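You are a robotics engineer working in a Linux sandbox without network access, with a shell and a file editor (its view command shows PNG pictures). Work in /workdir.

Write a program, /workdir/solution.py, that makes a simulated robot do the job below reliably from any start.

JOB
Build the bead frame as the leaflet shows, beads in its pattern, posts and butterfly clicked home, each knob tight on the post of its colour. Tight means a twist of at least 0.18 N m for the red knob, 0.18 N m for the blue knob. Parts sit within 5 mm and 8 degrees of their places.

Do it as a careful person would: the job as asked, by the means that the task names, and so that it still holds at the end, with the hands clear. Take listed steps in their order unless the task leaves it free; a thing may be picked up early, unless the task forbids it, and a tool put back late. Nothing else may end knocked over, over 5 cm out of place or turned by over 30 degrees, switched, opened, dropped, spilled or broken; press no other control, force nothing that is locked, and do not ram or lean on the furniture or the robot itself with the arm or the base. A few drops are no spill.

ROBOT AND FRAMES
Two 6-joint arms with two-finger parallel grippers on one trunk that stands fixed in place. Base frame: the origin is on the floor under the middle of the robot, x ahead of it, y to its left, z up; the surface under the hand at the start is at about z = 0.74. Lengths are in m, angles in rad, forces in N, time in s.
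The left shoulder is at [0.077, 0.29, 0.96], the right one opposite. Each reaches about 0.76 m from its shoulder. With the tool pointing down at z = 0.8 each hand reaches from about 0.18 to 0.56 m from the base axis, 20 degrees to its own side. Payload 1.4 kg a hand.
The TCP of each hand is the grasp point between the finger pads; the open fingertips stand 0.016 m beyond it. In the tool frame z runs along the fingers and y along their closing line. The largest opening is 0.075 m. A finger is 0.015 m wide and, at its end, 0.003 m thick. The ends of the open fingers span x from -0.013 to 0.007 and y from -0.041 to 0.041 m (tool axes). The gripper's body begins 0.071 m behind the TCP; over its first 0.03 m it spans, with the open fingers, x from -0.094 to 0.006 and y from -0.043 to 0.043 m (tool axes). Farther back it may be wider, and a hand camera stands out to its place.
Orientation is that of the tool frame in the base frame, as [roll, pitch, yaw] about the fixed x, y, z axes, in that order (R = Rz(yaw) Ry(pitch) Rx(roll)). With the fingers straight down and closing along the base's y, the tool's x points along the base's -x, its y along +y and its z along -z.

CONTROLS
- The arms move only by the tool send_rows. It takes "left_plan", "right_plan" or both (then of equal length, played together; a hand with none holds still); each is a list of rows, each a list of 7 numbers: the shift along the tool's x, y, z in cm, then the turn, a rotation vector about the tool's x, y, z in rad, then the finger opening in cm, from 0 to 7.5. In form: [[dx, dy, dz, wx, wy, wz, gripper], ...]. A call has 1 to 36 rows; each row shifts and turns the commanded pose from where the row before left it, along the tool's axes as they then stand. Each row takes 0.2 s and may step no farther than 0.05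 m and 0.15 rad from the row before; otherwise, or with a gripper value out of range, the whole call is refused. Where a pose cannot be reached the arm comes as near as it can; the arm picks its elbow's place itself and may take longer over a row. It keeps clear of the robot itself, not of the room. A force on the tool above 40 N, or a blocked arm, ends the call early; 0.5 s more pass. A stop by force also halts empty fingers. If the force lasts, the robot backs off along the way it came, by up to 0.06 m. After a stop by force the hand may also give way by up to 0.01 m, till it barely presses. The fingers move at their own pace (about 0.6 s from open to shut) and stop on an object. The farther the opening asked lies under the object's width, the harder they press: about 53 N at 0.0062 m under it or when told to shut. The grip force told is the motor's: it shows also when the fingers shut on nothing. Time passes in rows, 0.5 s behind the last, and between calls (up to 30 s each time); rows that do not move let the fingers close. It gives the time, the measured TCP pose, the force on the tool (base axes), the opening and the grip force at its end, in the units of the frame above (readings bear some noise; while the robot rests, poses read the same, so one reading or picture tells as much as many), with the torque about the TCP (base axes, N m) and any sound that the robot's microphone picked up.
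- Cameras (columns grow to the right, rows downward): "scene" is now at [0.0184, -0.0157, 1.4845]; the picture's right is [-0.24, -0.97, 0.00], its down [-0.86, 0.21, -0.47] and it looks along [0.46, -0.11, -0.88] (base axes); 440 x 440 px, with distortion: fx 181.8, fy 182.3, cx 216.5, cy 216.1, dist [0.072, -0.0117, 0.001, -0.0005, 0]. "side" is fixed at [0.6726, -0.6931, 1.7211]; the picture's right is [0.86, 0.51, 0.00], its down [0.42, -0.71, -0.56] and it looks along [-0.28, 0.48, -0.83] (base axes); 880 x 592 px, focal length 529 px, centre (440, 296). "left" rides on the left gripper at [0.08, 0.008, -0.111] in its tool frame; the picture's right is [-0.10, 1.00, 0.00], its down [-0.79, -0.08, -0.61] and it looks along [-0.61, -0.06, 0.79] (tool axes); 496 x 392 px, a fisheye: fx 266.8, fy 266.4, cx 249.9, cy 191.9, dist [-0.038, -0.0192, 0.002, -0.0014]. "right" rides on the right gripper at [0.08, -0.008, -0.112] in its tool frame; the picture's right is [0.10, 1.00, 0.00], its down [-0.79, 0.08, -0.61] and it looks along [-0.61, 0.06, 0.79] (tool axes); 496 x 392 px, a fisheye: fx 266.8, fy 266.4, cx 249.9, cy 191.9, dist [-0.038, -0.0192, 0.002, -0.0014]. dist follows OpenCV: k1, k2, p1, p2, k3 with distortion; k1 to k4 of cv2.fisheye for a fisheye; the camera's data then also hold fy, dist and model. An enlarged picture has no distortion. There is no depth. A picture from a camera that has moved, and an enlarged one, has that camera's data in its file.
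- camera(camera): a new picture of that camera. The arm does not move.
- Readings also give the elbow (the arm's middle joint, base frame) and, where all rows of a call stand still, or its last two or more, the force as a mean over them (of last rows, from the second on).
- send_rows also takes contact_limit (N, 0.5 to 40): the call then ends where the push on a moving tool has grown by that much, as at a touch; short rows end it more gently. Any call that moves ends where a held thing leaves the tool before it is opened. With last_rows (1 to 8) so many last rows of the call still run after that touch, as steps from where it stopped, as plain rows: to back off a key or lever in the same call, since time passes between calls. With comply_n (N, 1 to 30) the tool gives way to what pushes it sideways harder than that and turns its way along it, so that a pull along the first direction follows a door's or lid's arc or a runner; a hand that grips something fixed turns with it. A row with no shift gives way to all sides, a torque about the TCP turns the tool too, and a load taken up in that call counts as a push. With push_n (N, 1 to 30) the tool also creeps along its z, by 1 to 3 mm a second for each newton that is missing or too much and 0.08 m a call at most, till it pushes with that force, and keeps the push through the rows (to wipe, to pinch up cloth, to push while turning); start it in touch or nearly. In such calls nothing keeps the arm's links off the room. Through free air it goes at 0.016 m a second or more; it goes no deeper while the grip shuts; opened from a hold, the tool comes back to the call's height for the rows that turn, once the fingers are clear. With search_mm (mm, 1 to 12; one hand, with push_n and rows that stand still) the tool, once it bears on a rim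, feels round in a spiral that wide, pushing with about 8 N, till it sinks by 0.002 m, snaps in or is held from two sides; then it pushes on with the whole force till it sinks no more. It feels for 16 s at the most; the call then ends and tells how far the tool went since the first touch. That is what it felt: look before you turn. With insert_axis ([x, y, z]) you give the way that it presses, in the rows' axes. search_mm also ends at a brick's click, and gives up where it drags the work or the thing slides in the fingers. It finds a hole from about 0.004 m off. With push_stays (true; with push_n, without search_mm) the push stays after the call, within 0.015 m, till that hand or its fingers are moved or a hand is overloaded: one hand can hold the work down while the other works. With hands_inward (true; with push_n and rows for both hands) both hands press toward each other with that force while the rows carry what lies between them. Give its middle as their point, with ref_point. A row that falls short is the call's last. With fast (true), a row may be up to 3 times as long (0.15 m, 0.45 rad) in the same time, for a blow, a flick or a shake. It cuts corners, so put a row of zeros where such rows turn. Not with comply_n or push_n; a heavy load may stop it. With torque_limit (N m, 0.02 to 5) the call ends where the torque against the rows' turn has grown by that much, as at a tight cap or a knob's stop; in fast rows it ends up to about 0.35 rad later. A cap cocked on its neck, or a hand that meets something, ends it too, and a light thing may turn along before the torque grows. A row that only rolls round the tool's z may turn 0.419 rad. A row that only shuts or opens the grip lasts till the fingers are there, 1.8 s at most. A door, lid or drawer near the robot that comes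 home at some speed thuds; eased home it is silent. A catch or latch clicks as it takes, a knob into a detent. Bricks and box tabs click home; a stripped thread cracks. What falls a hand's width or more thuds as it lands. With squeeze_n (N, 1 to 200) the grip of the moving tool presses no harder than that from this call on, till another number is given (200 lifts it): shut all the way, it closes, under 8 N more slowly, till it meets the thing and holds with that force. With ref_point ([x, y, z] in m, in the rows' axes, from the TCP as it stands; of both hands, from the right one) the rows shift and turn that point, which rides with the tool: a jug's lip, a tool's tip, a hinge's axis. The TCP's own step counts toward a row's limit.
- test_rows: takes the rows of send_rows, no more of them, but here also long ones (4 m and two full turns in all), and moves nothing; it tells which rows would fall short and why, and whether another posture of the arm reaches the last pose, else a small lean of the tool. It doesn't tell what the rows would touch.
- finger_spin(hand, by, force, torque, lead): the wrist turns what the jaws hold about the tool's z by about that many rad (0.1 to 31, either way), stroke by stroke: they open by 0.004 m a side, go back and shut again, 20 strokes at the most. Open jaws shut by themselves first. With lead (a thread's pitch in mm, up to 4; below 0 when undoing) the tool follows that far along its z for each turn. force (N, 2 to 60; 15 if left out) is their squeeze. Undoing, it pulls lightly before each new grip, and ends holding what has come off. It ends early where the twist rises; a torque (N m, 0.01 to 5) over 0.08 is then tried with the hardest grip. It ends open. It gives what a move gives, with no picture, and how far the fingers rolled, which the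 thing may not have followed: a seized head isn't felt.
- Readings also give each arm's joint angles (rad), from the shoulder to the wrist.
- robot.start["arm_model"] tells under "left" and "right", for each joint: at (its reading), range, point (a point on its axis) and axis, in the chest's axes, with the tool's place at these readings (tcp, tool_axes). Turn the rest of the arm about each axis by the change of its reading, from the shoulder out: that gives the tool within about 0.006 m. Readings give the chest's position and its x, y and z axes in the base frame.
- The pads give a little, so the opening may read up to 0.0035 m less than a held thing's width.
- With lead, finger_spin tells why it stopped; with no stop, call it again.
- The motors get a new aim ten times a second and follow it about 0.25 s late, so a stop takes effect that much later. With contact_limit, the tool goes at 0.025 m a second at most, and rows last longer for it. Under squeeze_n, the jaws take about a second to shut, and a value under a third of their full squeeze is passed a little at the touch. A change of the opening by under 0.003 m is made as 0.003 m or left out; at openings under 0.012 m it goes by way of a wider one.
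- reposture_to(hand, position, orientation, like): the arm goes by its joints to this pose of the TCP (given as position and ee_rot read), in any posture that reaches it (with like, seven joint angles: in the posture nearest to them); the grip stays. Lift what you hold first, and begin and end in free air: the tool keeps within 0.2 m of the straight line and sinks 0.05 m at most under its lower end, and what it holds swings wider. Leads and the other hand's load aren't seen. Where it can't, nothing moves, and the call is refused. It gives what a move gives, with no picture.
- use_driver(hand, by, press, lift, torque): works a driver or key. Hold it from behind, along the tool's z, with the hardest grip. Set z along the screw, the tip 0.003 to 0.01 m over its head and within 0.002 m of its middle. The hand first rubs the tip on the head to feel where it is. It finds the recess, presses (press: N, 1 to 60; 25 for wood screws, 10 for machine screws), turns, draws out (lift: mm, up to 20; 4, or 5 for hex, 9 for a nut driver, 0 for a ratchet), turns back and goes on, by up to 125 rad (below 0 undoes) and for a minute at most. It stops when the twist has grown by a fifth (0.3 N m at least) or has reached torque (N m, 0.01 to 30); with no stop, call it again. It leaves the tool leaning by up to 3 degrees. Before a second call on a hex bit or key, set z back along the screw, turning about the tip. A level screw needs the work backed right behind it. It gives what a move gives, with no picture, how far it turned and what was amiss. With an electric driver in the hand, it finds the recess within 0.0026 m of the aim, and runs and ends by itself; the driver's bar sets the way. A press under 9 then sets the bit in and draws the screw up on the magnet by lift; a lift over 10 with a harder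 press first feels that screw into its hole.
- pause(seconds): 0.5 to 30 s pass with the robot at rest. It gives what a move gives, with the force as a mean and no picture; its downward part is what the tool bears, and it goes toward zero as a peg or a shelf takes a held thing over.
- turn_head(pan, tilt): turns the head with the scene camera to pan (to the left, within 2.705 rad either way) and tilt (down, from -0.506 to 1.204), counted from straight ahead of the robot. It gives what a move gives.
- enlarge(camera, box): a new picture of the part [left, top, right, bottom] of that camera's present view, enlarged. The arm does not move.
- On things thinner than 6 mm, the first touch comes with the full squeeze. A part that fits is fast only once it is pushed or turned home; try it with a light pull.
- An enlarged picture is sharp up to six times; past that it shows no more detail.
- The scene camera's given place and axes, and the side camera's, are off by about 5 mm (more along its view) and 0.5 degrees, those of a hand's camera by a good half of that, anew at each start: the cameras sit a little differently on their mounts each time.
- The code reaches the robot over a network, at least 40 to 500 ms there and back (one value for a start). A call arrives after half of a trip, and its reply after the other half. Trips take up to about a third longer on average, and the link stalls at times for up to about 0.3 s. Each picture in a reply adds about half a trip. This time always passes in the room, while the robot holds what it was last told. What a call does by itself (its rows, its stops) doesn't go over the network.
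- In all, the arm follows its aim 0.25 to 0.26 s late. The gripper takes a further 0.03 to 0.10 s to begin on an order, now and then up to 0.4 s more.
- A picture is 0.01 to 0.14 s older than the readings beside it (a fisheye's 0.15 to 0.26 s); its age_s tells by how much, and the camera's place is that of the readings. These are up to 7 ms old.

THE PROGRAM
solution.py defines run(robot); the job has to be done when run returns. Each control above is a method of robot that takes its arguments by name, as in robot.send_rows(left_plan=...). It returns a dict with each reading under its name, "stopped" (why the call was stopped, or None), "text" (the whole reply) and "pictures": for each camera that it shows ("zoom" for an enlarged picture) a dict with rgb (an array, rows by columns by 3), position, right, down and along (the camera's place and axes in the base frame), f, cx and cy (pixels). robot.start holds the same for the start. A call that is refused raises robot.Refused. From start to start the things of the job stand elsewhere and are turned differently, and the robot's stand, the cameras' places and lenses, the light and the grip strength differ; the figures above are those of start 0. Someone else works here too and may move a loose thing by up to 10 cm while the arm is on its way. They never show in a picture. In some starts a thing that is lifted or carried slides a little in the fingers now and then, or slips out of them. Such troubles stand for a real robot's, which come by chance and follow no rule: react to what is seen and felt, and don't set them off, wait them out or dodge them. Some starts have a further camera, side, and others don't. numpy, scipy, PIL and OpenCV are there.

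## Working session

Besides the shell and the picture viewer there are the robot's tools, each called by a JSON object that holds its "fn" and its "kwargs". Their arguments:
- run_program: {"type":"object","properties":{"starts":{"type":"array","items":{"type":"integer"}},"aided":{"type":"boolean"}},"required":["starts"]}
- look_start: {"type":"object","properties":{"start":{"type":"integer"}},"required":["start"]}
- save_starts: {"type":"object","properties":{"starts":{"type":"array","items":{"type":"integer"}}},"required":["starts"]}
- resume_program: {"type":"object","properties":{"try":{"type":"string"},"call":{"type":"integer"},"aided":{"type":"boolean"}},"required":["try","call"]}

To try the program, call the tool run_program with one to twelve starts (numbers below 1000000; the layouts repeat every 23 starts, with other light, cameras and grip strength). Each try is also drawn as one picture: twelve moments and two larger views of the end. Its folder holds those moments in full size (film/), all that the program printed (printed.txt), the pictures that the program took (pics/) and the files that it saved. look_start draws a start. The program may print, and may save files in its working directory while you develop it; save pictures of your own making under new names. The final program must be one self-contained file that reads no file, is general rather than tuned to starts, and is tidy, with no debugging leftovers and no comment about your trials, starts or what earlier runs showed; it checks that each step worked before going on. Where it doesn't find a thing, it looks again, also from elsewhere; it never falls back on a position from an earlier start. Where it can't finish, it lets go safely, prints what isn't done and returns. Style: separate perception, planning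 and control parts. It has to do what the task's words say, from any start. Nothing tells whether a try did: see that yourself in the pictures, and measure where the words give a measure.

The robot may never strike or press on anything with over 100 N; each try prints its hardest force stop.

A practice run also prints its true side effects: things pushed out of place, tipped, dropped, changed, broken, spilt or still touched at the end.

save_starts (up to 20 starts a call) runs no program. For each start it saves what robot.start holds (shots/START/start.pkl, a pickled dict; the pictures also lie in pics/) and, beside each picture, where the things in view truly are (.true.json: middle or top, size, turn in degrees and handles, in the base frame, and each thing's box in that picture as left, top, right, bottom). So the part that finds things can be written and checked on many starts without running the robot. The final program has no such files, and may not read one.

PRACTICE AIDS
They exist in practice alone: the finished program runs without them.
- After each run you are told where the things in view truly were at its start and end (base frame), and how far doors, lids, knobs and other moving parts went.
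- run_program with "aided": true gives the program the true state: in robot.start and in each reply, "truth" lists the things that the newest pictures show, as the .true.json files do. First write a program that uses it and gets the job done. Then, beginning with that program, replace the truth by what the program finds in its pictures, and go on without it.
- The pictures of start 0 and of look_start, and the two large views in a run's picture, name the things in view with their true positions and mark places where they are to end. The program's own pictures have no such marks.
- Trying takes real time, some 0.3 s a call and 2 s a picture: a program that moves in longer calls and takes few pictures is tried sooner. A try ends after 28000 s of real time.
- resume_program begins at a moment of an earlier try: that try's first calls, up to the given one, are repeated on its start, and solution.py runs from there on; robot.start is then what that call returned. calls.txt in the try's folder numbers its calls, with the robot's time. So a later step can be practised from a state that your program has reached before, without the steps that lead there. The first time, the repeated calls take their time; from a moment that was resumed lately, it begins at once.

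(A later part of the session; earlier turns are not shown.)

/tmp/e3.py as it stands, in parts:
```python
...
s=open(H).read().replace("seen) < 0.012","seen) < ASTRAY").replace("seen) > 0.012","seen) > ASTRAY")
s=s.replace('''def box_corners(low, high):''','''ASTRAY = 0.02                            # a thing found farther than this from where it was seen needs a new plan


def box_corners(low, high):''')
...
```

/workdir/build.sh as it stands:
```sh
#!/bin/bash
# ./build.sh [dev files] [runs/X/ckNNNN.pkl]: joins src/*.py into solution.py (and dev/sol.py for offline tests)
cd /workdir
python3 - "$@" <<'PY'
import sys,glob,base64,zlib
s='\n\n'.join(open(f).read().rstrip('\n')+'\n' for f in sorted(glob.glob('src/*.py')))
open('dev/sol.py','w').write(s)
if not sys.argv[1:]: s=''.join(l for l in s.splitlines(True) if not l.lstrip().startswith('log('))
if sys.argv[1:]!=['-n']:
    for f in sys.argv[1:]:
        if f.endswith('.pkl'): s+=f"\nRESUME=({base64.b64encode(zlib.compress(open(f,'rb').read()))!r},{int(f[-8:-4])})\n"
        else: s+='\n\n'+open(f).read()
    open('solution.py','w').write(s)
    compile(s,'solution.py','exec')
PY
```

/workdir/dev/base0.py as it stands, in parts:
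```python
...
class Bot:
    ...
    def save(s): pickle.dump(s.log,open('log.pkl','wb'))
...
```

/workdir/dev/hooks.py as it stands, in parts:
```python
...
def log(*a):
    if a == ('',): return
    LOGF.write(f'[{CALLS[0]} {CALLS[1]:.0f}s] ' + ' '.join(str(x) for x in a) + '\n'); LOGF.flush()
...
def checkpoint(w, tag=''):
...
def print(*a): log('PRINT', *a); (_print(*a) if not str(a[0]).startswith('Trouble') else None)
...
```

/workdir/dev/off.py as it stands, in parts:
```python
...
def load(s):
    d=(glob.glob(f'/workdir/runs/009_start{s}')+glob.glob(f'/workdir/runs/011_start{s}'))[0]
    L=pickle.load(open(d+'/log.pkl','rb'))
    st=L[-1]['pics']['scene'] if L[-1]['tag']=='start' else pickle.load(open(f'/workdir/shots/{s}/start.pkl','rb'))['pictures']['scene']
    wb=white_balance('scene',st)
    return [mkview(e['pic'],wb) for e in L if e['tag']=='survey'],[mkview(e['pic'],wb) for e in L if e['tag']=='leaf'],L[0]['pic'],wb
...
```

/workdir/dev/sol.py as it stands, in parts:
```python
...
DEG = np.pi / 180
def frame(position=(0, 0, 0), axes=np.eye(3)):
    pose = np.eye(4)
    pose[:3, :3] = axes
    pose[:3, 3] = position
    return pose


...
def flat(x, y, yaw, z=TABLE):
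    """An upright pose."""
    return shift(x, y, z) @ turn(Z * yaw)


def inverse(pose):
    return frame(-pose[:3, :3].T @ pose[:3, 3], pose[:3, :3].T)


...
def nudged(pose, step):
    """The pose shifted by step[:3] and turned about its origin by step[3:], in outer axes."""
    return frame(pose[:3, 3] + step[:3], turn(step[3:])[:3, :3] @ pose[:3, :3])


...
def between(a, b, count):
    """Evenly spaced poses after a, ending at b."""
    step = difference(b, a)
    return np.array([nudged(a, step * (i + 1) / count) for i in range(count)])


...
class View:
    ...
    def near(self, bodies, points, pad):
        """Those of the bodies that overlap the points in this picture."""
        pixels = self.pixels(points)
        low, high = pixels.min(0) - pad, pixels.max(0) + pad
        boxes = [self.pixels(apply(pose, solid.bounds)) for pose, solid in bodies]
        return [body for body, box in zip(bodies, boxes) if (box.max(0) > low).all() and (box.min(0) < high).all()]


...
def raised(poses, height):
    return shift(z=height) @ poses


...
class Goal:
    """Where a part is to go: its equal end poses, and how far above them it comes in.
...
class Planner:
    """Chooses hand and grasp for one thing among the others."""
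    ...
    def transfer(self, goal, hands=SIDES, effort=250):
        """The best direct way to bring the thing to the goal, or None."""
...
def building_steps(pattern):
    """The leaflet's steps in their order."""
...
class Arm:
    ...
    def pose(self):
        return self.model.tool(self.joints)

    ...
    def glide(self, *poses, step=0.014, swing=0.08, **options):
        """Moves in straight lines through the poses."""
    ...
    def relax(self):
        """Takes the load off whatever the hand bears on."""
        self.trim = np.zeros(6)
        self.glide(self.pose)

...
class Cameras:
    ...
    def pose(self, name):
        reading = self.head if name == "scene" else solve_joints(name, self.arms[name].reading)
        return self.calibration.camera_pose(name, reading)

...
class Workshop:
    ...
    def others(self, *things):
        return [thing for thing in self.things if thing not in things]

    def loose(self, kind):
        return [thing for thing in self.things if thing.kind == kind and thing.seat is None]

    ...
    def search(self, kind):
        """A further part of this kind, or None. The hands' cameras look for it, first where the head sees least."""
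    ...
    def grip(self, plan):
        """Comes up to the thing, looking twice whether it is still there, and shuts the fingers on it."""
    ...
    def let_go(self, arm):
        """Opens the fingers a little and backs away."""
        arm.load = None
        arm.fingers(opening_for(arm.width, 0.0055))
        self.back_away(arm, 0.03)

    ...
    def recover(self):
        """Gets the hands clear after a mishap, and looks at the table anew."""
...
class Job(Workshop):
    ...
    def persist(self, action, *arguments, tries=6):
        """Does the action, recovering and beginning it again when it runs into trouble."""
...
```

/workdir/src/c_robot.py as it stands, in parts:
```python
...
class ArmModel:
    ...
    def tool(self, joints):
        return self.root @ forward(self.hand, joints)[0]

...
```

```bash
cd /workdir && cat > dev/exp51.py <<'EOF'
# ways of drawing the red post out of its stand
def do(s):
    s.persist(s.survey, tries=3); s.steps = building_steps(s.pattern)
    s.persist(s.calibrate, 6); s.margin = 0.02; s.persist(s.look_again); checkpoint(s, 'cal')
    trials(s)
def stand_truth(s, near):
    T = s.robot.camera(camera='scene')['truth']
    c = [t for t in T if 'stand' in t['name']]
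    return min(c, key=lambda t: np.linalg.norm(np.array(t['centre'][:2]) - near[:2])) if c else None
def lift_poses(method, tool, foot, height):
    if method == 'plain': return between(tool, raised(tool, height), 2), 0.014
    n = int(height / 0.0012); P = []
    for i in range(1, n + 1):
        ph = i * np.pi / 2; k = min(1, (n - i) / 2)
        d = np.zeros(6); d[2] = height * i / n
        if 'yaw' in method: d[5] = k * 2.5 * DEG * np.sin(ph)
        if 'cone' in method: d[3:5] = k * 1.2 * DEG * np.array([np.sin(ph * 0.7), np.cos(ph * 0.7)])
        if 'ring' in method: d[:2] = k * 0.003 * np.array([np.sin(ph * 0.7), np.cos(ph * 0.7)])
        P.append(nudged(frame(foot), d) @ frame(-foot) @ tool)
    return P, 0.014
def trials(s):
    rng = np.random.default_rng(5); post = s.loose('red post')[0]; stand = min(s.loose('stand'), key=lambda t: np.linalg.norm(t.centre - post.centre))
    methods = ['plain', 'yaw', 'cone', 'yaw ring']
    for r in range(9):
        err = rng.normal(size=6) * (0.0012, 0.0012, 0, 0.5 * DEG, 0.5 * DEG, 1.2 * DEG) * (r >= 3)
        planner = Planner(s.models, post, s.others(post)); tools = post.pose @ planner.grasps
        planner.costs += 8 * np.abs(np.arccos(np.clip(-tools[:, 2, 2], -1, 1)) - (0.5, 0.6, 0.35)[r % 3])
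        plan = planner.transfer(Goal([post.pose], 0.04)); grasp = plan.grasp
        for method in rng.permutation(methods):
            try:
                plan.grasp = inverse(post.pose) @ nudged(post.pose @ grasp, err)
                arm = s.grip(plan); tool = post.pose @ plan.grasp
                t0 = stand_truth(s, stand.centre)
                P, step = lift_poses(method, tool, post.pose[:3, 3] + Z * 0.011, 0.019)
                arm.glide(*P, step=step); up = (arm.pose - tool)[2, 3]
                t1 = stand_truth(s, stand.centre)
                log('TRIAL', r, method, 'slant', round(np.arccos(-tool[2, 2]) / DEG), 'up', round(up * 1000), 'stand', t0 and t1 and (((np.array(t1['centre']) - t0['centre']) * 1000).round().tolist(), round(t1['yaw'] - t0['yaw'], 1), t0['tilt'], t1['tilt'], t1['centre'][2]))
                arm.glide(tool, step=0.005); arm.relax(); s.let_go(arm)
                if t1: stand.pose = flat(*t1['centre'][:2], t1['yaw'] * DEG) if False else stand.pose
            except Trouble as t:
                log('TRIAL failed', t); s.recover(); post = s.loose('red post')[0]; post.failed_grasps = []; plan.thing = post
    s.done = len(s.steps)
Job.do = do
EOF
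./build.sh dev/hooks.py dev/exp51.py
```

```text
(no output)
```

{"fn": "run_program", "kwargs": {"starts": [138,101,132,145], "aided": true}}

```text
start 138: the program ran to its end; ended at 733 s after 733 calls; force stops 0; side effects: none; picture: runs/045_start138/film.png
truly, at the start (base frame, m): frame base middle [0.468, -0.183, 0.762], turned -91.0 degrees; wooden rod middle [0.537, 0.181, 0.827], turned 177.0 degrees; wooden rod middle [0.534, 0.116, 0.827], turned 177.0 degrees; wooden rod middle [0.531, 0.051, 0.827], turned 177.0 degrees; ball bead middle [0.288, -0.102, 0.757], turned -140.0 degrees; ball bead middle [0.399, 0.05, 0.757], turned -10.0 degrees; ball bead middle [0.624, 0.166, 0.757], turned -168.0 degrees; cube bead middle [0.289, 0.246, 0.757], turned -87.0 degrees; cube bead middle [0.319, 0.364, 0.757], turned 53.0 degrees; cube bead middle [0.502, 0.268, 0.757], turned -24.0 degrees; drum bead middle [0.478, 0.343, 0.757], turned -124.0 degrees; drum bead middle [0.228, 0.032, 0.757], turned 132.0 degrees; drum bead middle [0.369, 0.294, 0.757], turned 169.0 degrees; top rail middle [0.247, -0.426, 0.754], turned -82.0 degrees; red post middle [0.524, -0.452, 0.843], turned -101.0 degrees; red knob middle [0.352, -0.306, 0.75], turned 63.0 degrees
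truly, at the end (base frame, m): frame base middle [0.468, -0.183, 0.762], turned -91.0 degrees; wooden rod middle [0.537, 0.181, 0.827], turned 177.0 degrees; wooden rod middle [0.534, 0.116, 0.827], turned 177.0 degrees; wooden rod middle [0.531, 0.051, 0.827], turned 177.0 degrees; ball bead middle [0.288, -0.102, 0.757], turned -140.0 degrees; ball bead middle [0.399, 0.05, 0.757], turned -10.0 degrees; ball bead middle [0.624, 0.166, 0.757], turned -168.0 degrees; cube bead middle [0.289, 0.246, 0.757], turned -87.0 degrees; cube bead middle [0.319, 0.364, 0.757], turned 53.0 degrees; cube bead middle [0.502, 0.268, 0.757], turned -24.0 degrees; drum bead middle [0.478, 0.343, 0.757], turned -124.0 degrees; drum bead middle [0.228, 0.032, 0.757], turned 132.0 degrees; drum bead middle [0.369, 0.294, 0.757], turned 169.0 degrees; top rail middle [0.247, -0.426, 0.754], turned -82.0 degrees; red post middle [0.503, -0.442, 0.843], turned -102.0 degrees; red knob middle [0.352, -0.306, 0.75], turned 63.0 degrees
The bead frame is built.

start 101: the program ran to its end; ended at 971 s after 781 calls; force stops 0; side effects: none; picture: runs/045_start101/film.png
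truly, at the start (base frame, m): frame base middle [0.533, -0.158, 0.762], turned -92.0 degrees; wooden rod middle [0.566, 0.207, 0.827], turned 176.0 degrees; wooden rod middle [0.562, 0.143, 0.827], turned 176.0 degrees; wooden rod middle [0.558, 0.078, 0.827], turned 176.0 degrees; ball bead middle [0.466, 0.215, 0.757], turned 95.0 degrees; ball bead middle [0.4, -0.011, 0.757], turned 23.0 degrees; ball bead middle [0.32, -0.087, 0.757], turned -142.0 degrees; cube bead middle [0.341, 0.242, 0.757], turned 69.0 degrees; cube bead middle [0.451, 0.099, 0.757], turned -60.0 degrees; cube bead middle [0.754, 0.15, 0.757], turned 131.0 degrees; drum bead middle [0.382, 0.177, 0.757], turned -179.0 degrees; drum bead middle [0.367, 0.099, 0.757], turned 168.0 degrees; drum bead middle [0.412, 0.322, 0.757], turned -15.0 degrees; top rail middle [0.351, -0.381, 0.754], turned -100.0 degrees; red post middle [0.469, -0.461, 0.843], turned -85.0 degrees; red knob middle [0.52, -0.394, 0.75], turned 86.0 degrees
truly, at the end (base frame, m): frame base middle [0.533, -0.158, 0.762], turned -92.0 degrees; wooden rod middle [0.566, 0.207, 0.827], turned 176.0 degrees; wooden rod middle [0.562, 0.143, 0.827], turned 176.0 degrees; wooden rod middle [0.558, 0.078, 0.827], turned 176.0 degrees; ball bead middle [0.466, 0.215, 0.757], turned 95.0 degrees; ball bead middle [0.4, -0.011, 0.757], turned 23.0 degrees; ball bead middle [0.32, -0.087, 0.757], turned -142.0 degrees; cube bead middle [0.341, 0.242, 0.757], turned 69.0 degrees; cube bead middle [0.451, 0.099, 0.757], turned -60.0 degrees; cube bead middle [0.754, 0.15, 0.757], turned 131.0 degrees; drum bead middle [0.382, 0.177, 0.757], turned -179.0 degrees; drum bead middle [0.367, 0.099, 0.757], turned 168.0 degrees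; drum bead middle [0.412, 0.322, 0.757], turned -15.0 degrees; top rail middle [0.351, -0.381, 0.754], turned -100.0 degrees; red post middle [0.463, -0.46, 0.843], turned -85.0 degrees; red knob middle [0.52, -0.394, 0.75], turned 86.0 degrees
The bead frame is built.

start 132: the program ran to its end; ended at 830 s after 757 calls; force stops 0; side effects: none; picture: runs/045_start132/film.png
truly, at the start (base frame, m): frame base middle [0.502, -0.17, 0.762], turned -91.0 degrees; wooden rod middle [0.584, 0.194, 0.827], turned 180.0 degrees; wooden rod middle [0.584, 0.129, 0.827], turned 180.0 degrees; wooden rod middle [0.584, 0.064, 0.827], turned 180.0 degrees; ball bead middle [0.501, 0.119, 0.757], turned 57.0 degrees; ball bead middle [0.298, -0.153, 0.757], turned -166.0 degrees; ball bead middle [0.566, 0.313, 0.757], turned 17.0 degrees; cube bead middle [0.309, 0.205, 0.757], turned 30.0 degrees; cube bead middle [0.384, 0.375, 0.757], turned 53.0 degrees; cube bead middle [0.494, 0.042, 0.757], turned 152.0 degrees; drum bead middle [0.365, -0.042, 0.757], turned 143.0 degrees; drum bead middle [0.41, 0.193, 0.757], turned 1.0 degrees; drum bead middle [0.749, 0.211, 0.757], turned 54.0 degrees; top rail middle [0.336, -0.488, 0.754], turned -71.0 degrees; red post middle [0.539, -0.413, 0.843], turned -116.0 degrees; red knob middle [0.613, -0.161, 0.75], turned 91.0 degrees
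truly, at the end (base frame, m): frame base middle [0.502, -0.17, 0.762], turned -91.0 degrees; wooden rod middle [0.584, 0.194, 0.827], turned 180.0 degrees; wooden rod middle [0.584, 0.129, 0.827], turned 180.0 degrees; wooden rod middle [0.584, 0.064, 0.827], turned 180.0 degrees; ball bead middle [0.501, 0.119, 0.757], turned 57.0 degrees; ball bead middle [0.298, -0.153, 0.757], turned -166.0 degrees; ball bead middle [0.566, 0.313, 0.757], turned 17.0 degrees; cube bead middle [0.309, 0.205, 0.757], turned 30.0 degrees; cube bead middle [0.384, 0.375, 0.757], turned 53.0 degrees; cube bead middle [0.494, 0.042, 0.757], turned 152.0 degrees; drum bead middle [0.365, -0.042, 0.757], turned 143.0 degrees; drum bead middle [0.41, 0.193, 0.757], turned 1.0 degrees; drum bead middle [0.749, 0.211, 0.757], turned 54.0 degrees; top rail middle [0.336, -0.488, 0.754], turned -71.0 degrees; red post middle [0.519, -0.408, 0.843], turned -108.0 degrees; red knob middle [0.613, -0.161, 0.75], turned 91.0 degrees
The bead frame is built.

start 145: the program ran to its end; ended at 789 s after 752 calls; force stops 0; side effects: none; picture: runs/045_start145/film.png
truly, at the start (base frame, m): frame base middle [0.466, -0.116, 0.762], turned -91.0 degrees; wooden rod middle [0.442, 0.24, 0.827], turned 158.0 degrees; wooden rod middle [0.418, 0.179, 0.827], turned 158.0 degrees; wooden rod middle [0.394, 0.119, 0.827], turned 158.0 degrees; ball bead middle [0.298, 0.134, 0.757], turned 110.0 degrees; ball bead middle [0.252, -0.052, 0.757], turned 47.0 degrees; ball bead middle [0.267, 0.226, 0.757], turned 163.0 degrees; cube bead middle [0.358, 0.362, 0.757], turned -141.0 degrees; cube bead middle [0.676, 0.222, 0.757], turned -49.0 degrees; cube bead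 middle [0.335, -0.061, 0.757], turned 141.0 degrees; drum bead middle [0.257, 0.302, 0.757], turned 29.0 degrees; drum bead middle [0.328, 0.019, 0.757], turned 149.0 degrees; drum bead middle [0.575, 0.398, 0.757], turned -57.0 degrees; top rail middle [0.318, -0.437, 0.754], turned -97.0 degrees; red post middle [0.583, -0.384, 0.843], turned -118.0 degrees; red knob middle [0.235, -0.379, 0.75], turned 8.0 degrees
truly, at the end (base frame, m): frame base middle [0.466, -0.116, 0.762], turned -91.0 degrees; wooden rod middle [0.442, 0.24, 0.827], turned 158.0 degrees; wooden rod middle [0.418, 0.179, 0.827], turned 158.0 degrees; wooden rod middle [0.394, 0.119, 0.827], turned 158.0 degrees; ball bead middle [0.298, 0.134, 0.757], turned 110.0 degrees; ball bead middle [0.252, -0.052, 0.757], turned 47.0 degrees; ball bead middle [0.267, 0.226, 0.757], turned 163.0 degrees; cube bead middle [0.358, 0.362, 0.757], turned -141.0 degrees; cube bead middle [0.676, 0.222, 0.757], turned -49.0 degrees; cube bead middle [0.335, -0.061, 0.757], turned 141.0 degrees; drum bead middle [0.257, 0.302, 0.757], turned 29.0 degrees; drum bead middle [0.328, 0.019, 0.757], turned 149.0 degrees; drum bead middle [0.575, 0.398, 0.757], turned -57.0 degrees; top rail middle [0.318, -0.437, 0.754], turned -97.0 degrees; red post middle [0.568, -0.38, 0.843], turned -112.0 degrees; red knob middle [0.235, -0.379, 0.75], turned 8.0 degrees
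The bead frame is built.
```

```bash
cd /workdir; for s in 138 101 132 145; do echo == $s; grep -h "TRIAL" runs/045_start$s/log.txt | cut -d' ' -f4- | sort -k2,2 -s | sed 's/yaw ring/ring/; s/\.0//g; s/stand//' | cut -c1-70 | column -c 200; done
```

```text
== 138
== 101
== 132
== 145bash: column: command not found
bash: column: command not found
bash: column: command not found
bash: column: command not found
```

```bash
cd /workdir && grep -h TRIAL runs/045_start138/log.txt | head -3; cat > dev/t51.py <<'EOF'
import re,sys,glob,collections
for d in sorted(glob.glob(f'/workdir/runs/{sys.argv[1]}_start*')):
    R=collections.defaultdict(list)
    for l in open(d+'/log.txt'):
        m=re.search(r'TRIAL (\d+) (.*) slant (\d+) up (\d+) stand \(\[(.*), (.*), (.*)\], (.*), (.*), (.*), (.*)\)',l)
        if m: R[m[2]].append(f"{float(m[7]):.0f}/{m[10]}")
        elif 'TRIAL' in l: R['x'].append(l[:80].strip())
    print(d[-9:])
    for k in sorted(R): print('  ',k.ljust(12),' '.join(R[k])[:300])
EOF
python3 dev/t51.py 045
```

```text
[86 136s] TRIAL 0 yaw slant 30 up 16 stand None
[105 153s] TRIAL 0 yaw ring slant 30 up 16 stand None
[123 171s] TRIAL 0 cone slant 30 up 19 stand None
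_start101
   x            [90 160s] TRIAL 0 yaw slant 30 up 17 stand None [111 184s] TRIAL 0 yaw ring slant 30 up 16 stand None [131 207s] TRIAL 0 cone slant 30 up 15 stand None [152 228s] TRIAL 0 plain slant 29 up 16 stand None [173 250s] TRIAL 1 plain slant 34 up 16 stand None [194 274s] TRIAL 1 cone slant 33 up 19 stand N
_start132
   x            [86 144s] TRIAL 0 yaw slant 30 up 15 stand None [106 165s] TRIAL 0 yaw ring slant 30 up 15 stand None [127 186s] TRIAL 0 cone slant 30 up 17 stand None [146 203s] TRIAL 0 plain slant 30 up 14 stand None [167 220s] TRIAL 1 plain slant 35 up 15 stand None [187 241s] TRIAL 1 cone slant 35 up 17 stand N
_start138
   x            [86 136s] TRIAL 0 yaw slant 30 up 16 stand None [105 153s] TRIAL 0 yaw ring slant 30 up 16 stand None [123 171s] TRIAL 0 cone slant 30 up 19 stand None [142 185s] TRIAL 0 plain slant 30 up 16 stand None [161 200s] TRIAL 1 plain slant 36 up 16 stand None [181 218s] TRIAL 1 cone slant 36 up 16 stand N
_start145
   x            [86 142s] TRIAL 0 yaw slant 30 up 16 stand None [104 160s] TRIAL 0 yaw ring slant 30 up 15 stand None [122 178s] TRIAL 0 cone slant 31 up 18 stand None [140 194s] TRIAL 0 plain slant 31 up 15 stand None [160 211s] TRIAL 1 plain slant 36 up 16 stand None [180 229s] TRIAL 1 cone slant 36 up 19 stand N
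```

```bash
cd /workdir && ls runs/045_start138 | head -20 | tr '\n' ' '; ls runs/045_start138/pics | wc -l;  ls runs/045_start138/pics | tail -8; grep -h "TRIAL\|truth blue post" runs/045_start138/log.txt | cut -c1-90 | head -50
```

```text
calls.txt ck0072.pkl f0072_base.jpg f0075_redpost.jpg f0077_redpost.jpg f0093_redpost.jpg f0096_redpost.jpg f0112_redpost.jpg f0114_redpost.jpg f0130_redpost.jpg f0133_redpost.jpg f0149_redpost.jpg f0152_redpost.jpg f0169_redpost.jpg f0172_redpost.jpg f0188_redpost.jpg f0191_redpost.jpg f0207_redpost.jpg f0210_redpost.jpg f0226_redpost.jpg 498
743_zoom.json
743_zoom.png
745_zoom.json
745_zoom.png
751_scene.json
751_scene.png
753_scene.json
753_scene.png
[86 136s] TRIAL 0 yaw slant 30 up 16 stand None
[105 153s] TRIAL 0 yaw ring slant 30 up 16 stand None
[123 171s] TRIAL 0 cone slant 30 up 19 stand None
[142 185s] TRIAL 0 plain slant 30 up 16 stand None
[161 200s] TRIAL 1 plain slant 36 up 16 stand None
[181 218s] TRIAL 1 cone slant 36 up 16 stand None
[200 236s] TRIAL 1 yaw ring slant 36 up 15 stand None
[219 253s] TRIAL 1 yaw slant 36 up 16 stand None
[236 272s] TRIAL 2 yaw ring slant 20 up 16 stand None
[253 289s] TRIAL 2 cone slant 20 up 18 stand None
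[270 306s] TRIAL 2 yaw slant 20 up 16 stand None
[287 322s] TRIAL 2 plain slant 20 up 16 stand None
[306 340s] TRIAL 3 cone slant 31 up 18 stand None
[324 356s] TRIAL 3 yaw slant 31 up 16 stand None
[342 374s] TRIAL 3 yaw ring slant 31 up 17 stand None
[360 388s] TRIAL 3 plain slant 31 up 15 stand None
[379 405s] TRIAL 4 yaw ring slant 36 up 16 stand None
[399 418s] TRIAL 4 plain slant 36 up 17 stand None
[420 436s] TRIAL 4 cone slant 36 up 17 stand None
[440 454s] TRIAL 4 yaw slant 36 up 17 stand None
[457 469s] TRIAL 5 plain slant 21 up 13 stand None
[475 486s] TRIAL 5 yaw ring slant 20 up 16 stand None
[492 503s] TRIAL 5 yaw slant 20 up 17 stand None
[509 521s] TRIAL 5 cone slant 20 up 16 stand None
[527 539s] TRIAL 6 yaw slant 30 up 17 stand None
[545 556s] TRIAL 6 yaw ring slant 30 up 17 stand None
[563 574s] TRIAL 6 cone slant 30 up 16 stand None
[582 589s] TRIAL 6 plain slant 30 up 15 stand None
[601 606s] TRIAL 7 yaw ring slant 34 up 16 stand None
[620 621s] TRIAL 7 plain slant 34 up 16 stand None
[639 639s] TRIAL 7 cone slant 34 up 17 stand None
[658 657s] TRIAL 7 yaw slant 34 up 18 stand None
[675 672s] TRIAL 8 plain slant 20 up 15 stand None
[692 690s] TRIAL 8 cone slant 20 up 19 stand None
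[711 707s] TRIAL 8 yaw ring slant 20 up 16 stand None
[728 724s] TRIAL 8 yaw slant 20 up 14 stand None
```

```bash
cd /workdir && grep -c truth runs/045_start138/log.txt; grep truth runs/045_start138/log.txt | cut -c1-100 | head -8; ls runs/045_start138/pics | grep scene.png | head -12 | tr '\n' ' '; cat > dev/t51b.py <<'EOF'
import re,sys,glob,json,numpy as np
from PIL import Image, ImageDraw
d='/workdir/runs/045_start'+sys.argv[1]
S=sorted(glob.glob(d+'/pics/*_scene.png'))
T=[re.search(r'\[(\d+) .*TRIAL (\d+) (.*) slant',l) for l in open(d+'/log.txt') if 'TRIAL' in l and 'slant' in l]
S=S[-2*len(T):]
j=json.load(open(S[0][:-3]+'json')); p=np.array(eval(sys.argv[2]))-j['position']; u=j['cx']+j['f']*(p@j['right'])/(p@j['along']); v=j['cy']+j['f']*(p@j['down'])/(p@j['along'])
box=(int(u-30),int(v-30),int(u+30),int(v+30)); W=Image.new('RGB',(180*9,180*4))
order={'plain':0,'yaw':1,'cone':2,'yaw ring':3}
for i,m in enumerate(T):
    a,b=(np.asarray(Image.open(S[2*i+k]).crop(box).resize((180,180),Image.BICUBIC)).astype(float) for k in (0,1))
    im=Image.fromarray(np.clip(b*0.5+np.abs(a-b)*2,0,255).astype(np.uint8)); ImageDraw.Draw(im).text((2,2),m[2]+m[3]); W.paste(im,(180*int(m[2]),180*order[m[3]]))
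W.save('/tmp/m1.png')
EOF
python3 dev/t51b.py 138 "[0.50,-0.52,0.85]"
```

```text
23
[85 136s]     truth red post [0.525, -0.451, 0.859] yaw -102.0 tilt 1
[122 171s]     truth red post [0.524, -0.452, 0.863] yaw -103.0 tilt 0
[143 186s]     truth red post [0.528, -0.453, 0.844] yaw -103.0 tilt 3
[163 202s]     truth red post [0.522, -0.453, 0.847] yaw -102.0 tilt 1
[199 236s]     truth red post [0.522, -0.453, 0.857] yaw -102.0 tilt 1
[218 253s]     truth red post [0.519, -0.45, 0.859] yaw -103.0 tilt 0
[220 255s]     truth red post [0.519, -0.45, 0.844] yaw -103.0 tilt 0
[252 289s]     truth red post [0.52, -0.449, 0.863] yaw -103.0 tilt 0
000_scene.png 006_scene.png 013_scene.png 101_scene.png 103_scene.png 121_scene.png 123_scene.png 140_scene.png 142_scene.png 160_scene.png 162_scene.png 180_scene.png 
```

View /tmp/m1.png

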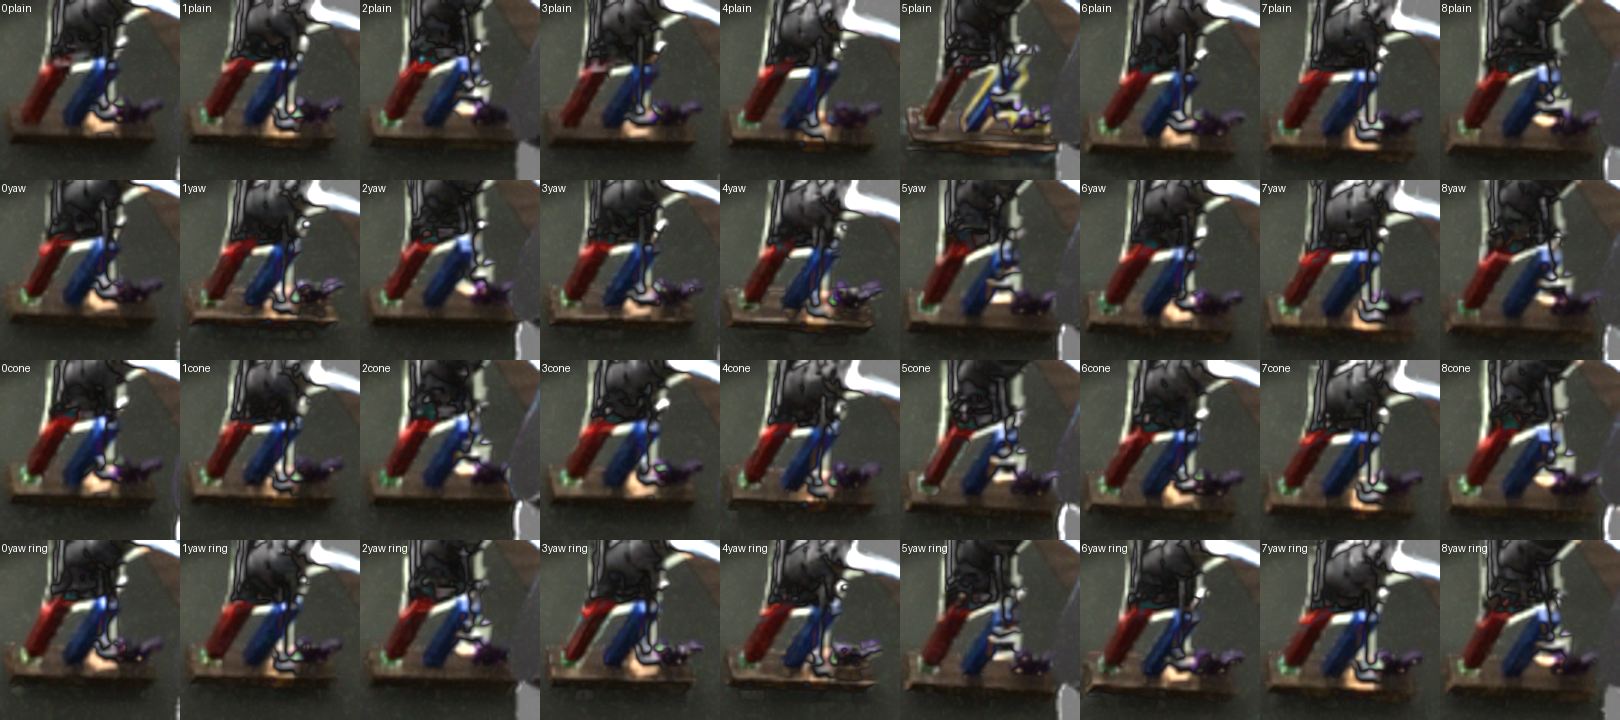

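```bash
cd /workdir && for a in "101 [0.465,-0.52,0.85]" "132 [0.52,-0.47,0.85]" "145 [0.55,-0.44,0.85]"; do python3 dev/t51b.py $a; cp /tmp/m1.png /tmp/w_${a%% *}.png; done; python3 -c "
from PIL import Image
W=Image.new('RGB',(1215,540*3))
for i,s in enumerate((101,132,145)): W.paste(Image.open(f'/tmp/w_{s}.png').resize((1215,540),Image.LANCZOS),(0,540*i))
W.save('/tmp/m1.png')"; grep -h "TRIAL failed" runs/045*/log.txt
```

```text
(no output)
```

View /tmp/m1.png

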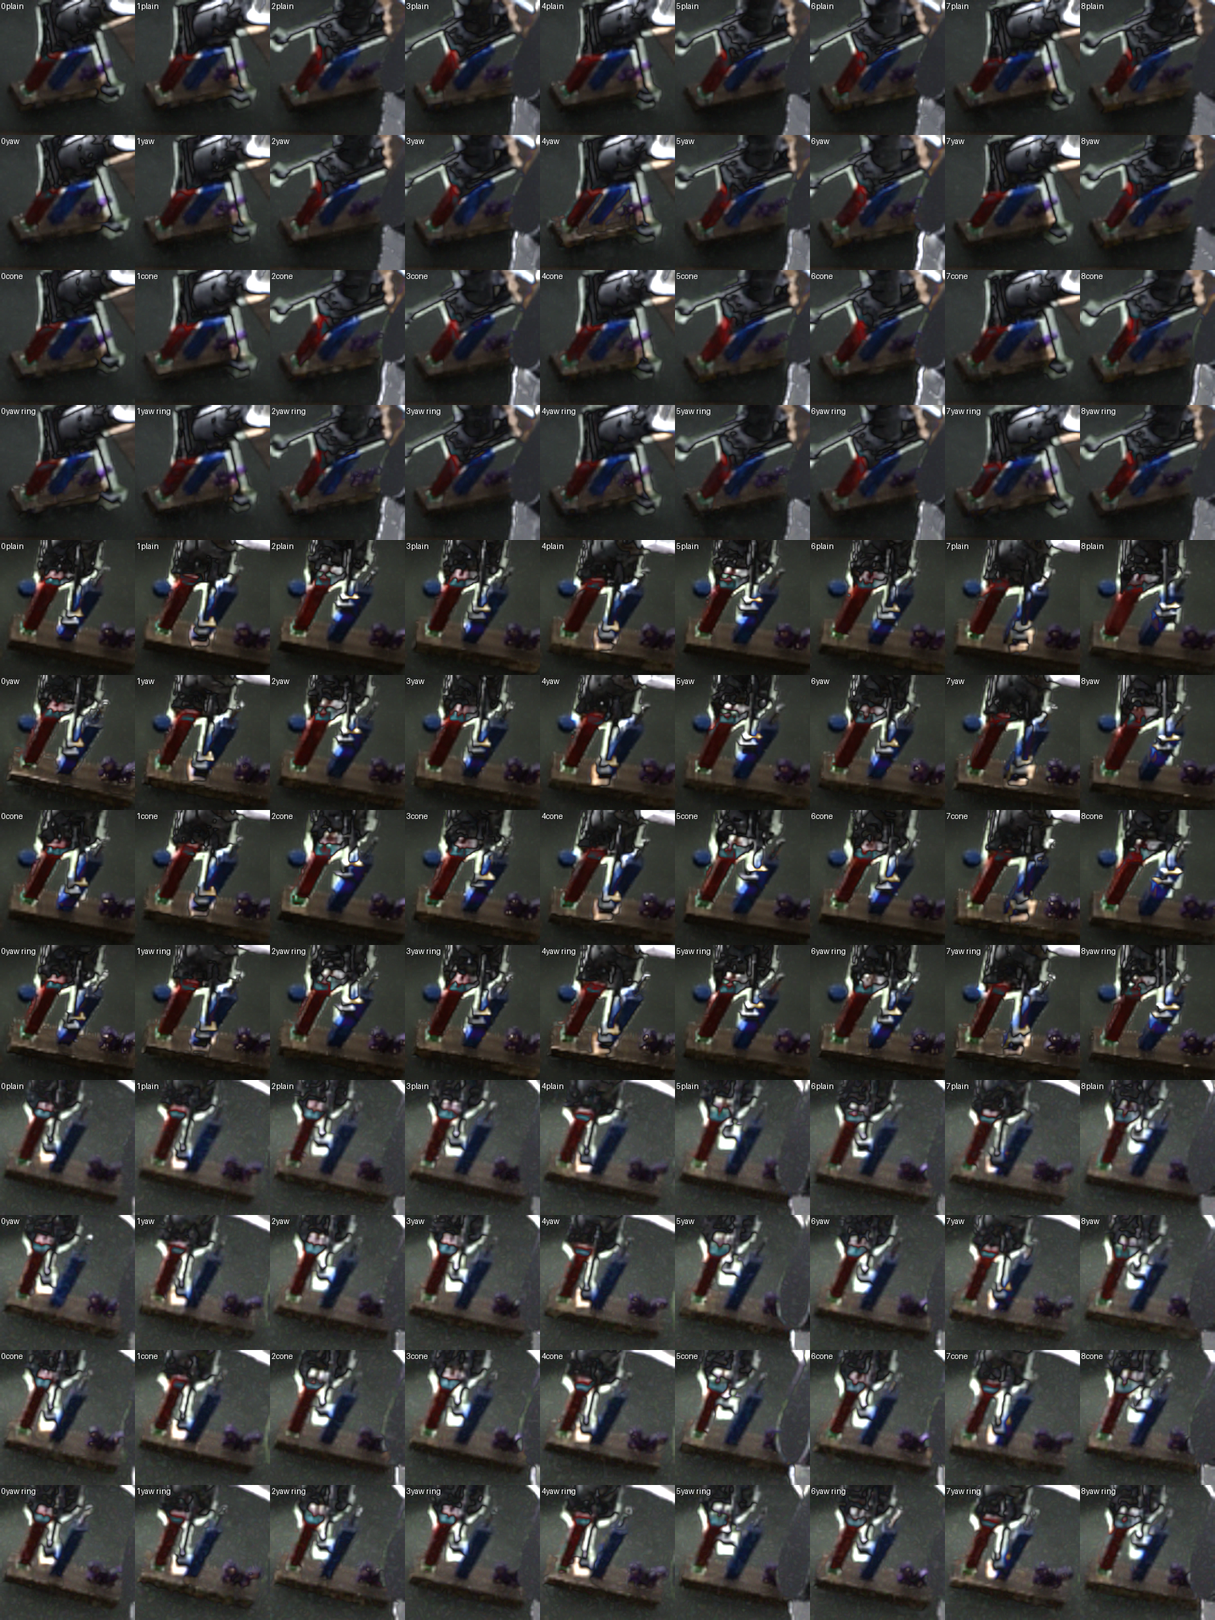

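```bash
cd /workdir && for r in 039_start101 040_start132 041_start153 043_start145 043_start138; do echo == $r; grep -A12 "plan.*red post" runs/$r/log.txt | head -13 | grep "fit\|PRINT" | cut -c1-130; n=$(grep "plan.*red post" runs/$r/log.txt | head -1 | sed 's/\[\([0-9]*\).*/\1/'); awk -v a=$((n+8)) -v b=$((n+17)) '{c=substr($1,2)+0} c>=a && c<=b' runs/$r/trace.txt | cut -c1-175 | tail -5; done
```

```text
== 039_start101
[403 662s]   fit red post 1 (-3.8 0.1 -1.9 | -0.2 0.7 1.4) sup 0.94 mer 0.95 n 72
[406 664s]   fit red post 1 (-0.2 -1.1 -0.7 | -0.1 0.1 -1.0) sup 0.97 mer 0.98 n 69
[416 675s]   fit stand 1 (5.8 -12.1 6.5 | -1.4 -0.2 2.0) sup 0.34 mer 0.34 n 137
[416 675s]   fit stand 1 (1.9 1.6 -5.6 | 2.0 1.0 6.2) sup 0.99 mer 0.99 n 145
[419 681s] PRINT Trouble: the red post sticks in its stand.
[429 687s]   fit base 1 (-1.5 -0.5 0.1 | 0.0 -0.0 0.0) sup 0.92 mer 0.91 n 287
[411] right at [ 0.4696 -0.4607  0.8869] read-cmd (0.0 0.4 -0.2 | 0.3 0.2 -0.4) trim (-0.0 0.6 0.3 | -0.1 -0.2 0.3) F [0.5, 0.0, 2.6] M [0.04, 0.04, 0.01] w 0.0439  
[412] right at [ 0.4692 -0.4609  0.886 ] read-cmd (-0.4 0.2 -1.1 | 0.4 0.1 -0.4) trim (-0.0 0.0 0.2 | -0.2 -0.2 0.3) F [4.2, -0.1, 1.4] M [-0.03, 0.03, -0.11] w 0.0254  
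[413] right at [ 0.4661 -0.4567  0.9167] read-cmd (-3.5 4.9 -8.3 | 1.9 1.3 -0.1) trim (-0.0 0.0 0.2 | -0.2 -0.2 0.3) F [0.1, 0.7, -6.9] M [0.17, -0.03, 0.0] w 0.0254  
[414] right at [ 0.4663 -0.4565  0.9168] read-cmd (-3.3 5.1 -8.2 | 1.9 1.3 0.0) trim (-0.0 0.0 0.2 | -0.2 -0.2 0.3) F [0.0, -0.2, -6.4] M [0.24, -0.01, -0.05] w 0.0254  
[415] right at [ 0.469  -0.4587  0.9245] read-cmd (-3.7 7.4 -7.6 | 2.7 1.2 0.3) trim (3.0 -4.5 7.3 | -1.8 -1.1 0.2) F [4.8, -1.4, -5.8] M [0.38, -0.07, 0.06] w 0.0254  
== 040_start132
[872 1247s]   fit red post 1 (-2.5 -1.0 -0.9 | -0.4 0.0 -1.8) sup 0.99 mer 0.91 n 70
[874 1249s]   fit red post 1 (0.6 1.0 -0.7 | 0.0 -0.1 -1.7) sup 1.00 mer 1.00 n 66
[884 1257s]   fit stand 1 (4.2 5.6 -0.3 | 0.5 -0.5 -1.1) sup 0.23 mer 0.23 n 153
[884 1257s]   fit stand 1 (-6.7 8.3 -11.1 | 5.0 -1.8 -4.2) sup 0.70 mer 0.71 n 177
[887 1264s] PRINT Trouble: the red post sticks in its stand.
[897 1269s]   fit base 1 (1.2 -1.1 0.1 | -0.1 -0.0 -0.0) sup 0.75 mer 0.77 n 478
[879] right at [ 0.5425 -0.416   0.8829] read-cmd (0.9 1.3 3.4 | -0.1 -0.3 -0.3) trim (0.1 -1.4 -3.8 | 0.0 0.3 0.0) F [-8.0, 2.1, 0.4] M [-0.01, -0.04, 0.02] w 0.0254  
[880] right at [ 0.5412 -0.4132  0.9135] read-cmd (-0.2 3.6 -4.1 | 1.1 0.3 0.1) trim (0.1 -1.4 -3.8 | 0.0 0.3 0.0) F [-8.3, 1.5, -7.4] M [0.17, -0.23, 0.01] w 0.0254  
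[881] right at [ 0.5417 -0.4135  0.9147] read-cmd (0.3 3.3 -2.9 | 1.0 0.1 0.0) trim (0.1 -1.4 -3.8 | 0.0 0.3 0.0) F [-2.8, 0.7, -5.8] M [0.2, -0.17, 0.02] w 0.0254  
[882] right at [ 0.5412 -0.4126  0.9208] read-cmd (0.0 5.3 -2.8 | 1.8 0.2 0.2) trim (-0.2 -2.6 2.2 | -0.9 0.1 -0.0) F [13.3, -2.8, -3.1] M [0.32, -0.11, 0.07] w 0.0254  
[885] right at [ 0.541  -0.4136  0.8877] read-cmd (-0.4 6.2 1.8 | 1.8 0.3 -0.0) trim (-0.1 -4.2 2.6 | -1.7 -0.1 -0.2) F [-4.0, 0.1, -0.8] M [0.18, -0.03, 0.08] w 0.0254  
== 041_start153
[784 1025s]   fit red post 1 (1.3 -0.6 -2.0 | 0.0 0.3 -0.8) sup 1.00 mer 1.00 n 82
[788 1027s]   fit red post 1 (3.6 0.1 -0.0 | -0.1 0.3 -1.0) sup 1.00 mer 1.00 n 76
[798 1037s]   fit stand 1 (-1.7 -0.1 7.2 | -0.3 -0.1 -0.7) sup 0.16 mer 0.17 n 140
[798 1037s]   fit stand 1 (-8.8 9.2 -11.3 | 5.8 -1.5 -4.0) sup 0.81 mer 0.83 n 153
[801 1043s] PRINT Trouble: the red post sticks in its stand.
[811 1050s]   fit base 1 (1.2 -1.8 0.1 | 0.1 0.0 -0.1) sup 0.70 mer 0.72 n 477
[811 1050s]   fit base 1 (1.2 -1.8 0.0 | 0.1 0.0 -0.1) sup 0.70 mer 0.72 n 477
[793] right at [ 0.584  -0.3327  0.8769] read-cmd (0.2 1.3 -0.7 | -0.1 0.5 0.0) trim (-0.3 -1.3 0.7 | 0.0 -0.4 -0.4) F [-7.2, 1.0, -0.6] M [-0.06, 0.07, -0.02] w 0.0438  
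[794] right at [ 0.5854 -0.3329  0.8775] read-cmd (1.6 1.1 -0.1 | -0.1 0.2 0.1) trim (-0.2 -1.3 0.7 | 0.1 -0.4 -0.2) F [-6.1, 0.0, -0.1] M [0.01, -0.09, -0.03] w 0.0253  
[795] right at [ 0.5784 -0.3303  0.9038] read-cmd (-5.6 3.8 -11.9 | 0.7 2.5 -0.0) trim (-0.2 -1.3 0.7 | 0.1 -0.4 -0.2) F [0.1, 0.0, -7.4] M [0.2, -0.06, -0.02] w 0.0253  
[796] right at [ 0.5783 -0.3301  0.905 ] read-cmd (-5.7 4.0 -10.7 | 1.2 2.4 0.1) trim (-0.2 -1.3 0.7 | 0.1 -0.4 -0.2) F [-1.3, 0.2, -6.9] M [0.23, -0.08, -0.04] w 0.0252  
[797] right at [ 0.5828 -0.3303  0.9142] read-cmd (-6.3 5.3 -11.0 | 2.0 2.6 0.1) trim (4.9 -2.8 10.2 | -1.1 -2.1 -0.2) F [9.9, -0.9, -3.1] M [0.4, 0.05, 0.03] w 0.0252  
== 043_start145
[769 968s]   fit red post 1 (-9.0 3.4 -0.6 | -0.3 0.0 0.7) sup 1.00 mer 1.00 n 74
[772 970s]   fit red post 1 (-1.3 0.1 0.1 | -0.1 -0.2 -0.2) sup 0.99 mer 0.92 n 71
[780 978s]   fit stand 1 (0.4 3.1 1.5 | 0.3 -0.1 -1.4) sup 0.21 mer 0.21 n 159
[780 978s]   fit stand 1 (-7.7 5.3 -12.3 | 3.8 -1.6 -5.0) sup 0.81 mer 0.82 n 175
[783 983s] PRINT Trouble: the red post sticks in its stand.
[793 989s]   fit base 1 (0.9 0.5 -0.0 | -0.0 -0.0 0.1) sup 0.71 mer 0.72 n 484
[793 989s]   fit base 1 (0.9 0.5 -0.1 | -0.0 -0.0 0.1) sup 0.71 mer 0.72 n 484
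[793 989s]   fit base 1 (0.9 0.5 -0.1 | -0.0 -0.0 -11.9) sup 0.71 mer 0.72 n 484
[777] right at [ 0.5855 -0.3869  0.8886] read-cmd (-1.2 1.6 2.3 | 0.1 -0.1 -0.3) trim (0.8 -1.8 -1.8 | -0.3 0.0 0.1) F [-11.6, 1.6, -0.7] M [0.0, -0.02, -0.05] w 0.0445  
[778] right at [ 0.586  -0.3868  0.8892] read-cmd (-0.7 1.7 2.9 | 0.0 -0.2 0.0) trim (1.0 -1.7 -2.1 | -0.2 0.1 0.2) F [-9.3, 1.5, 0.3] M [-0.01, -0.05, 0.0] w 0.0254  
[779] right at [ 0.5848 -0.3849  0.9218] read-cmd (-2.1 3.7 -2.2 | 0.9 0.3 0.3) trim (1.0 -1.7 -2.1 | -0.2 0.1 0.2) F [-13.3, 1.8, -8.0] M [0.14, -0.28, 0.06] w 0.0254  
[781] right at [ 0.5835 -0.3853  0.8889] read-cmd (-3.3 3.2 3.0 | 0.8 0.4 0.3) trim (1.0 -1.7 -2.1 | -0.2 0.1 0.2) F [8.3, 0.7, 6.4] M [0.11, 0.26, 0.0] w 0.0254  
[782] right at [ 0.5847 -0.3858  0.8886] read-cmd (-2.1 2.7 2.7 | 0.7 0.2 0.2) trim (1.0 -1.7 -2.1 | -0.2 0.1 0.2) F [-3.9, 1.2, 0.4] M [0.08, 0.06, 0.02] w 0.0365  
== 043_start138
[650 772s]   fit red post 1 (-0.9 1.2 -0.8 | -0.4 0.1 -1.0) sup 1.00 mer 1.00 n 70
[653 774s]   fit red post 1 (-0.6 -0.3 -0.6 | -0.0 0.1 -0.4) sup 1.00 mer 1.00 n 69
[660 781s]   fit stand 1 (-1.4 -0.5 2.0 | -0.3 0.1 -0.6) sup 0.73 mer 0.73 n 157
[660 781s]   fit stand 1 (-12.7 -2.1 -1.3 | 0.3 3.3 -0.7) sup 0.44 mer 0.39 n 180
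[663 786s]   fit red post 1 (-0.4 -4.0 -1.1 | -1.4 -0.2 -0.0) sup 0.89 mer 0.84 n 74
[663 786s]   fit red post 1 (-0.4 -4.0 -5.9 | -1.4 -0.2 0.0) sup 0.94 mer 0.88 n 69
[663 786s]   fit red post 1 (-0.5 -2.2 -0.2 | -1.0 -0.1 -0.0) sup 1.00 mer 1.00 n 60
[665 786s]   fit base 1 (-1.8 1.4 -0.0 | -0.0 0.2 -0.0) sup 0.98 mer 0.98 n 146
[656] right at [ 0.5224 -0.45    0.895 ] read-cmd (-0.8 0.3 1.2 | 0.1 0.1 0.2) trim (0.6 -0.0 0.7 | -0.1 -0.2 -0.1) F [-8.1, 1.5, -1.1] M [0.01, 0.03, 0.09] w 0.0437  
[657] right at [ 0.5255 -0.451   0.882 ] read-cmd (-1.8 0.5 0.6 | 0.2 0.1 0.1) trim (0.7 -0.2 -0.4 | -0.1 -0.2 -0.2) F [-8.6, 1.3, -2.0] M [0.03, 0.0, 0.07] w 0.0437  
[658] right at [ 0.5265 -0.4514  0.8819] read-cmd (-0.8 0.1 0.5 | 0.2 0.2 -0.1) trim (1.4 -0.4 -0.5 | -0.2 -0.1 -0.1) F [-6.2, 2.4, 0.4] M [0.02, -0.07, 0.0] w 0.0254  
[659] right at [ 0.5277 -0.4528  0.9161] read-cmd (-0.2 -1.0 -3.3 | 0.2 -0.1 -0.2) trim (1.4 -0.4 -0.5 | -0.2 -0.1 -0.1) F [-1.4, 0.1, -2.9] M [-0.02, -0.08, -0.03] w 0.0251  
[661] right at [0.3205 0.1373 0.95  ] read-cmd (-0.2 1.0 0.8 | -0.3 -0.1 -0.5) trim (0.0 0.0 0.0 | 0.0 0.0 0.0) F [4.0, 5.2, 1.3] M [0.0, -0.04, 0.02] w 0.0251  
```

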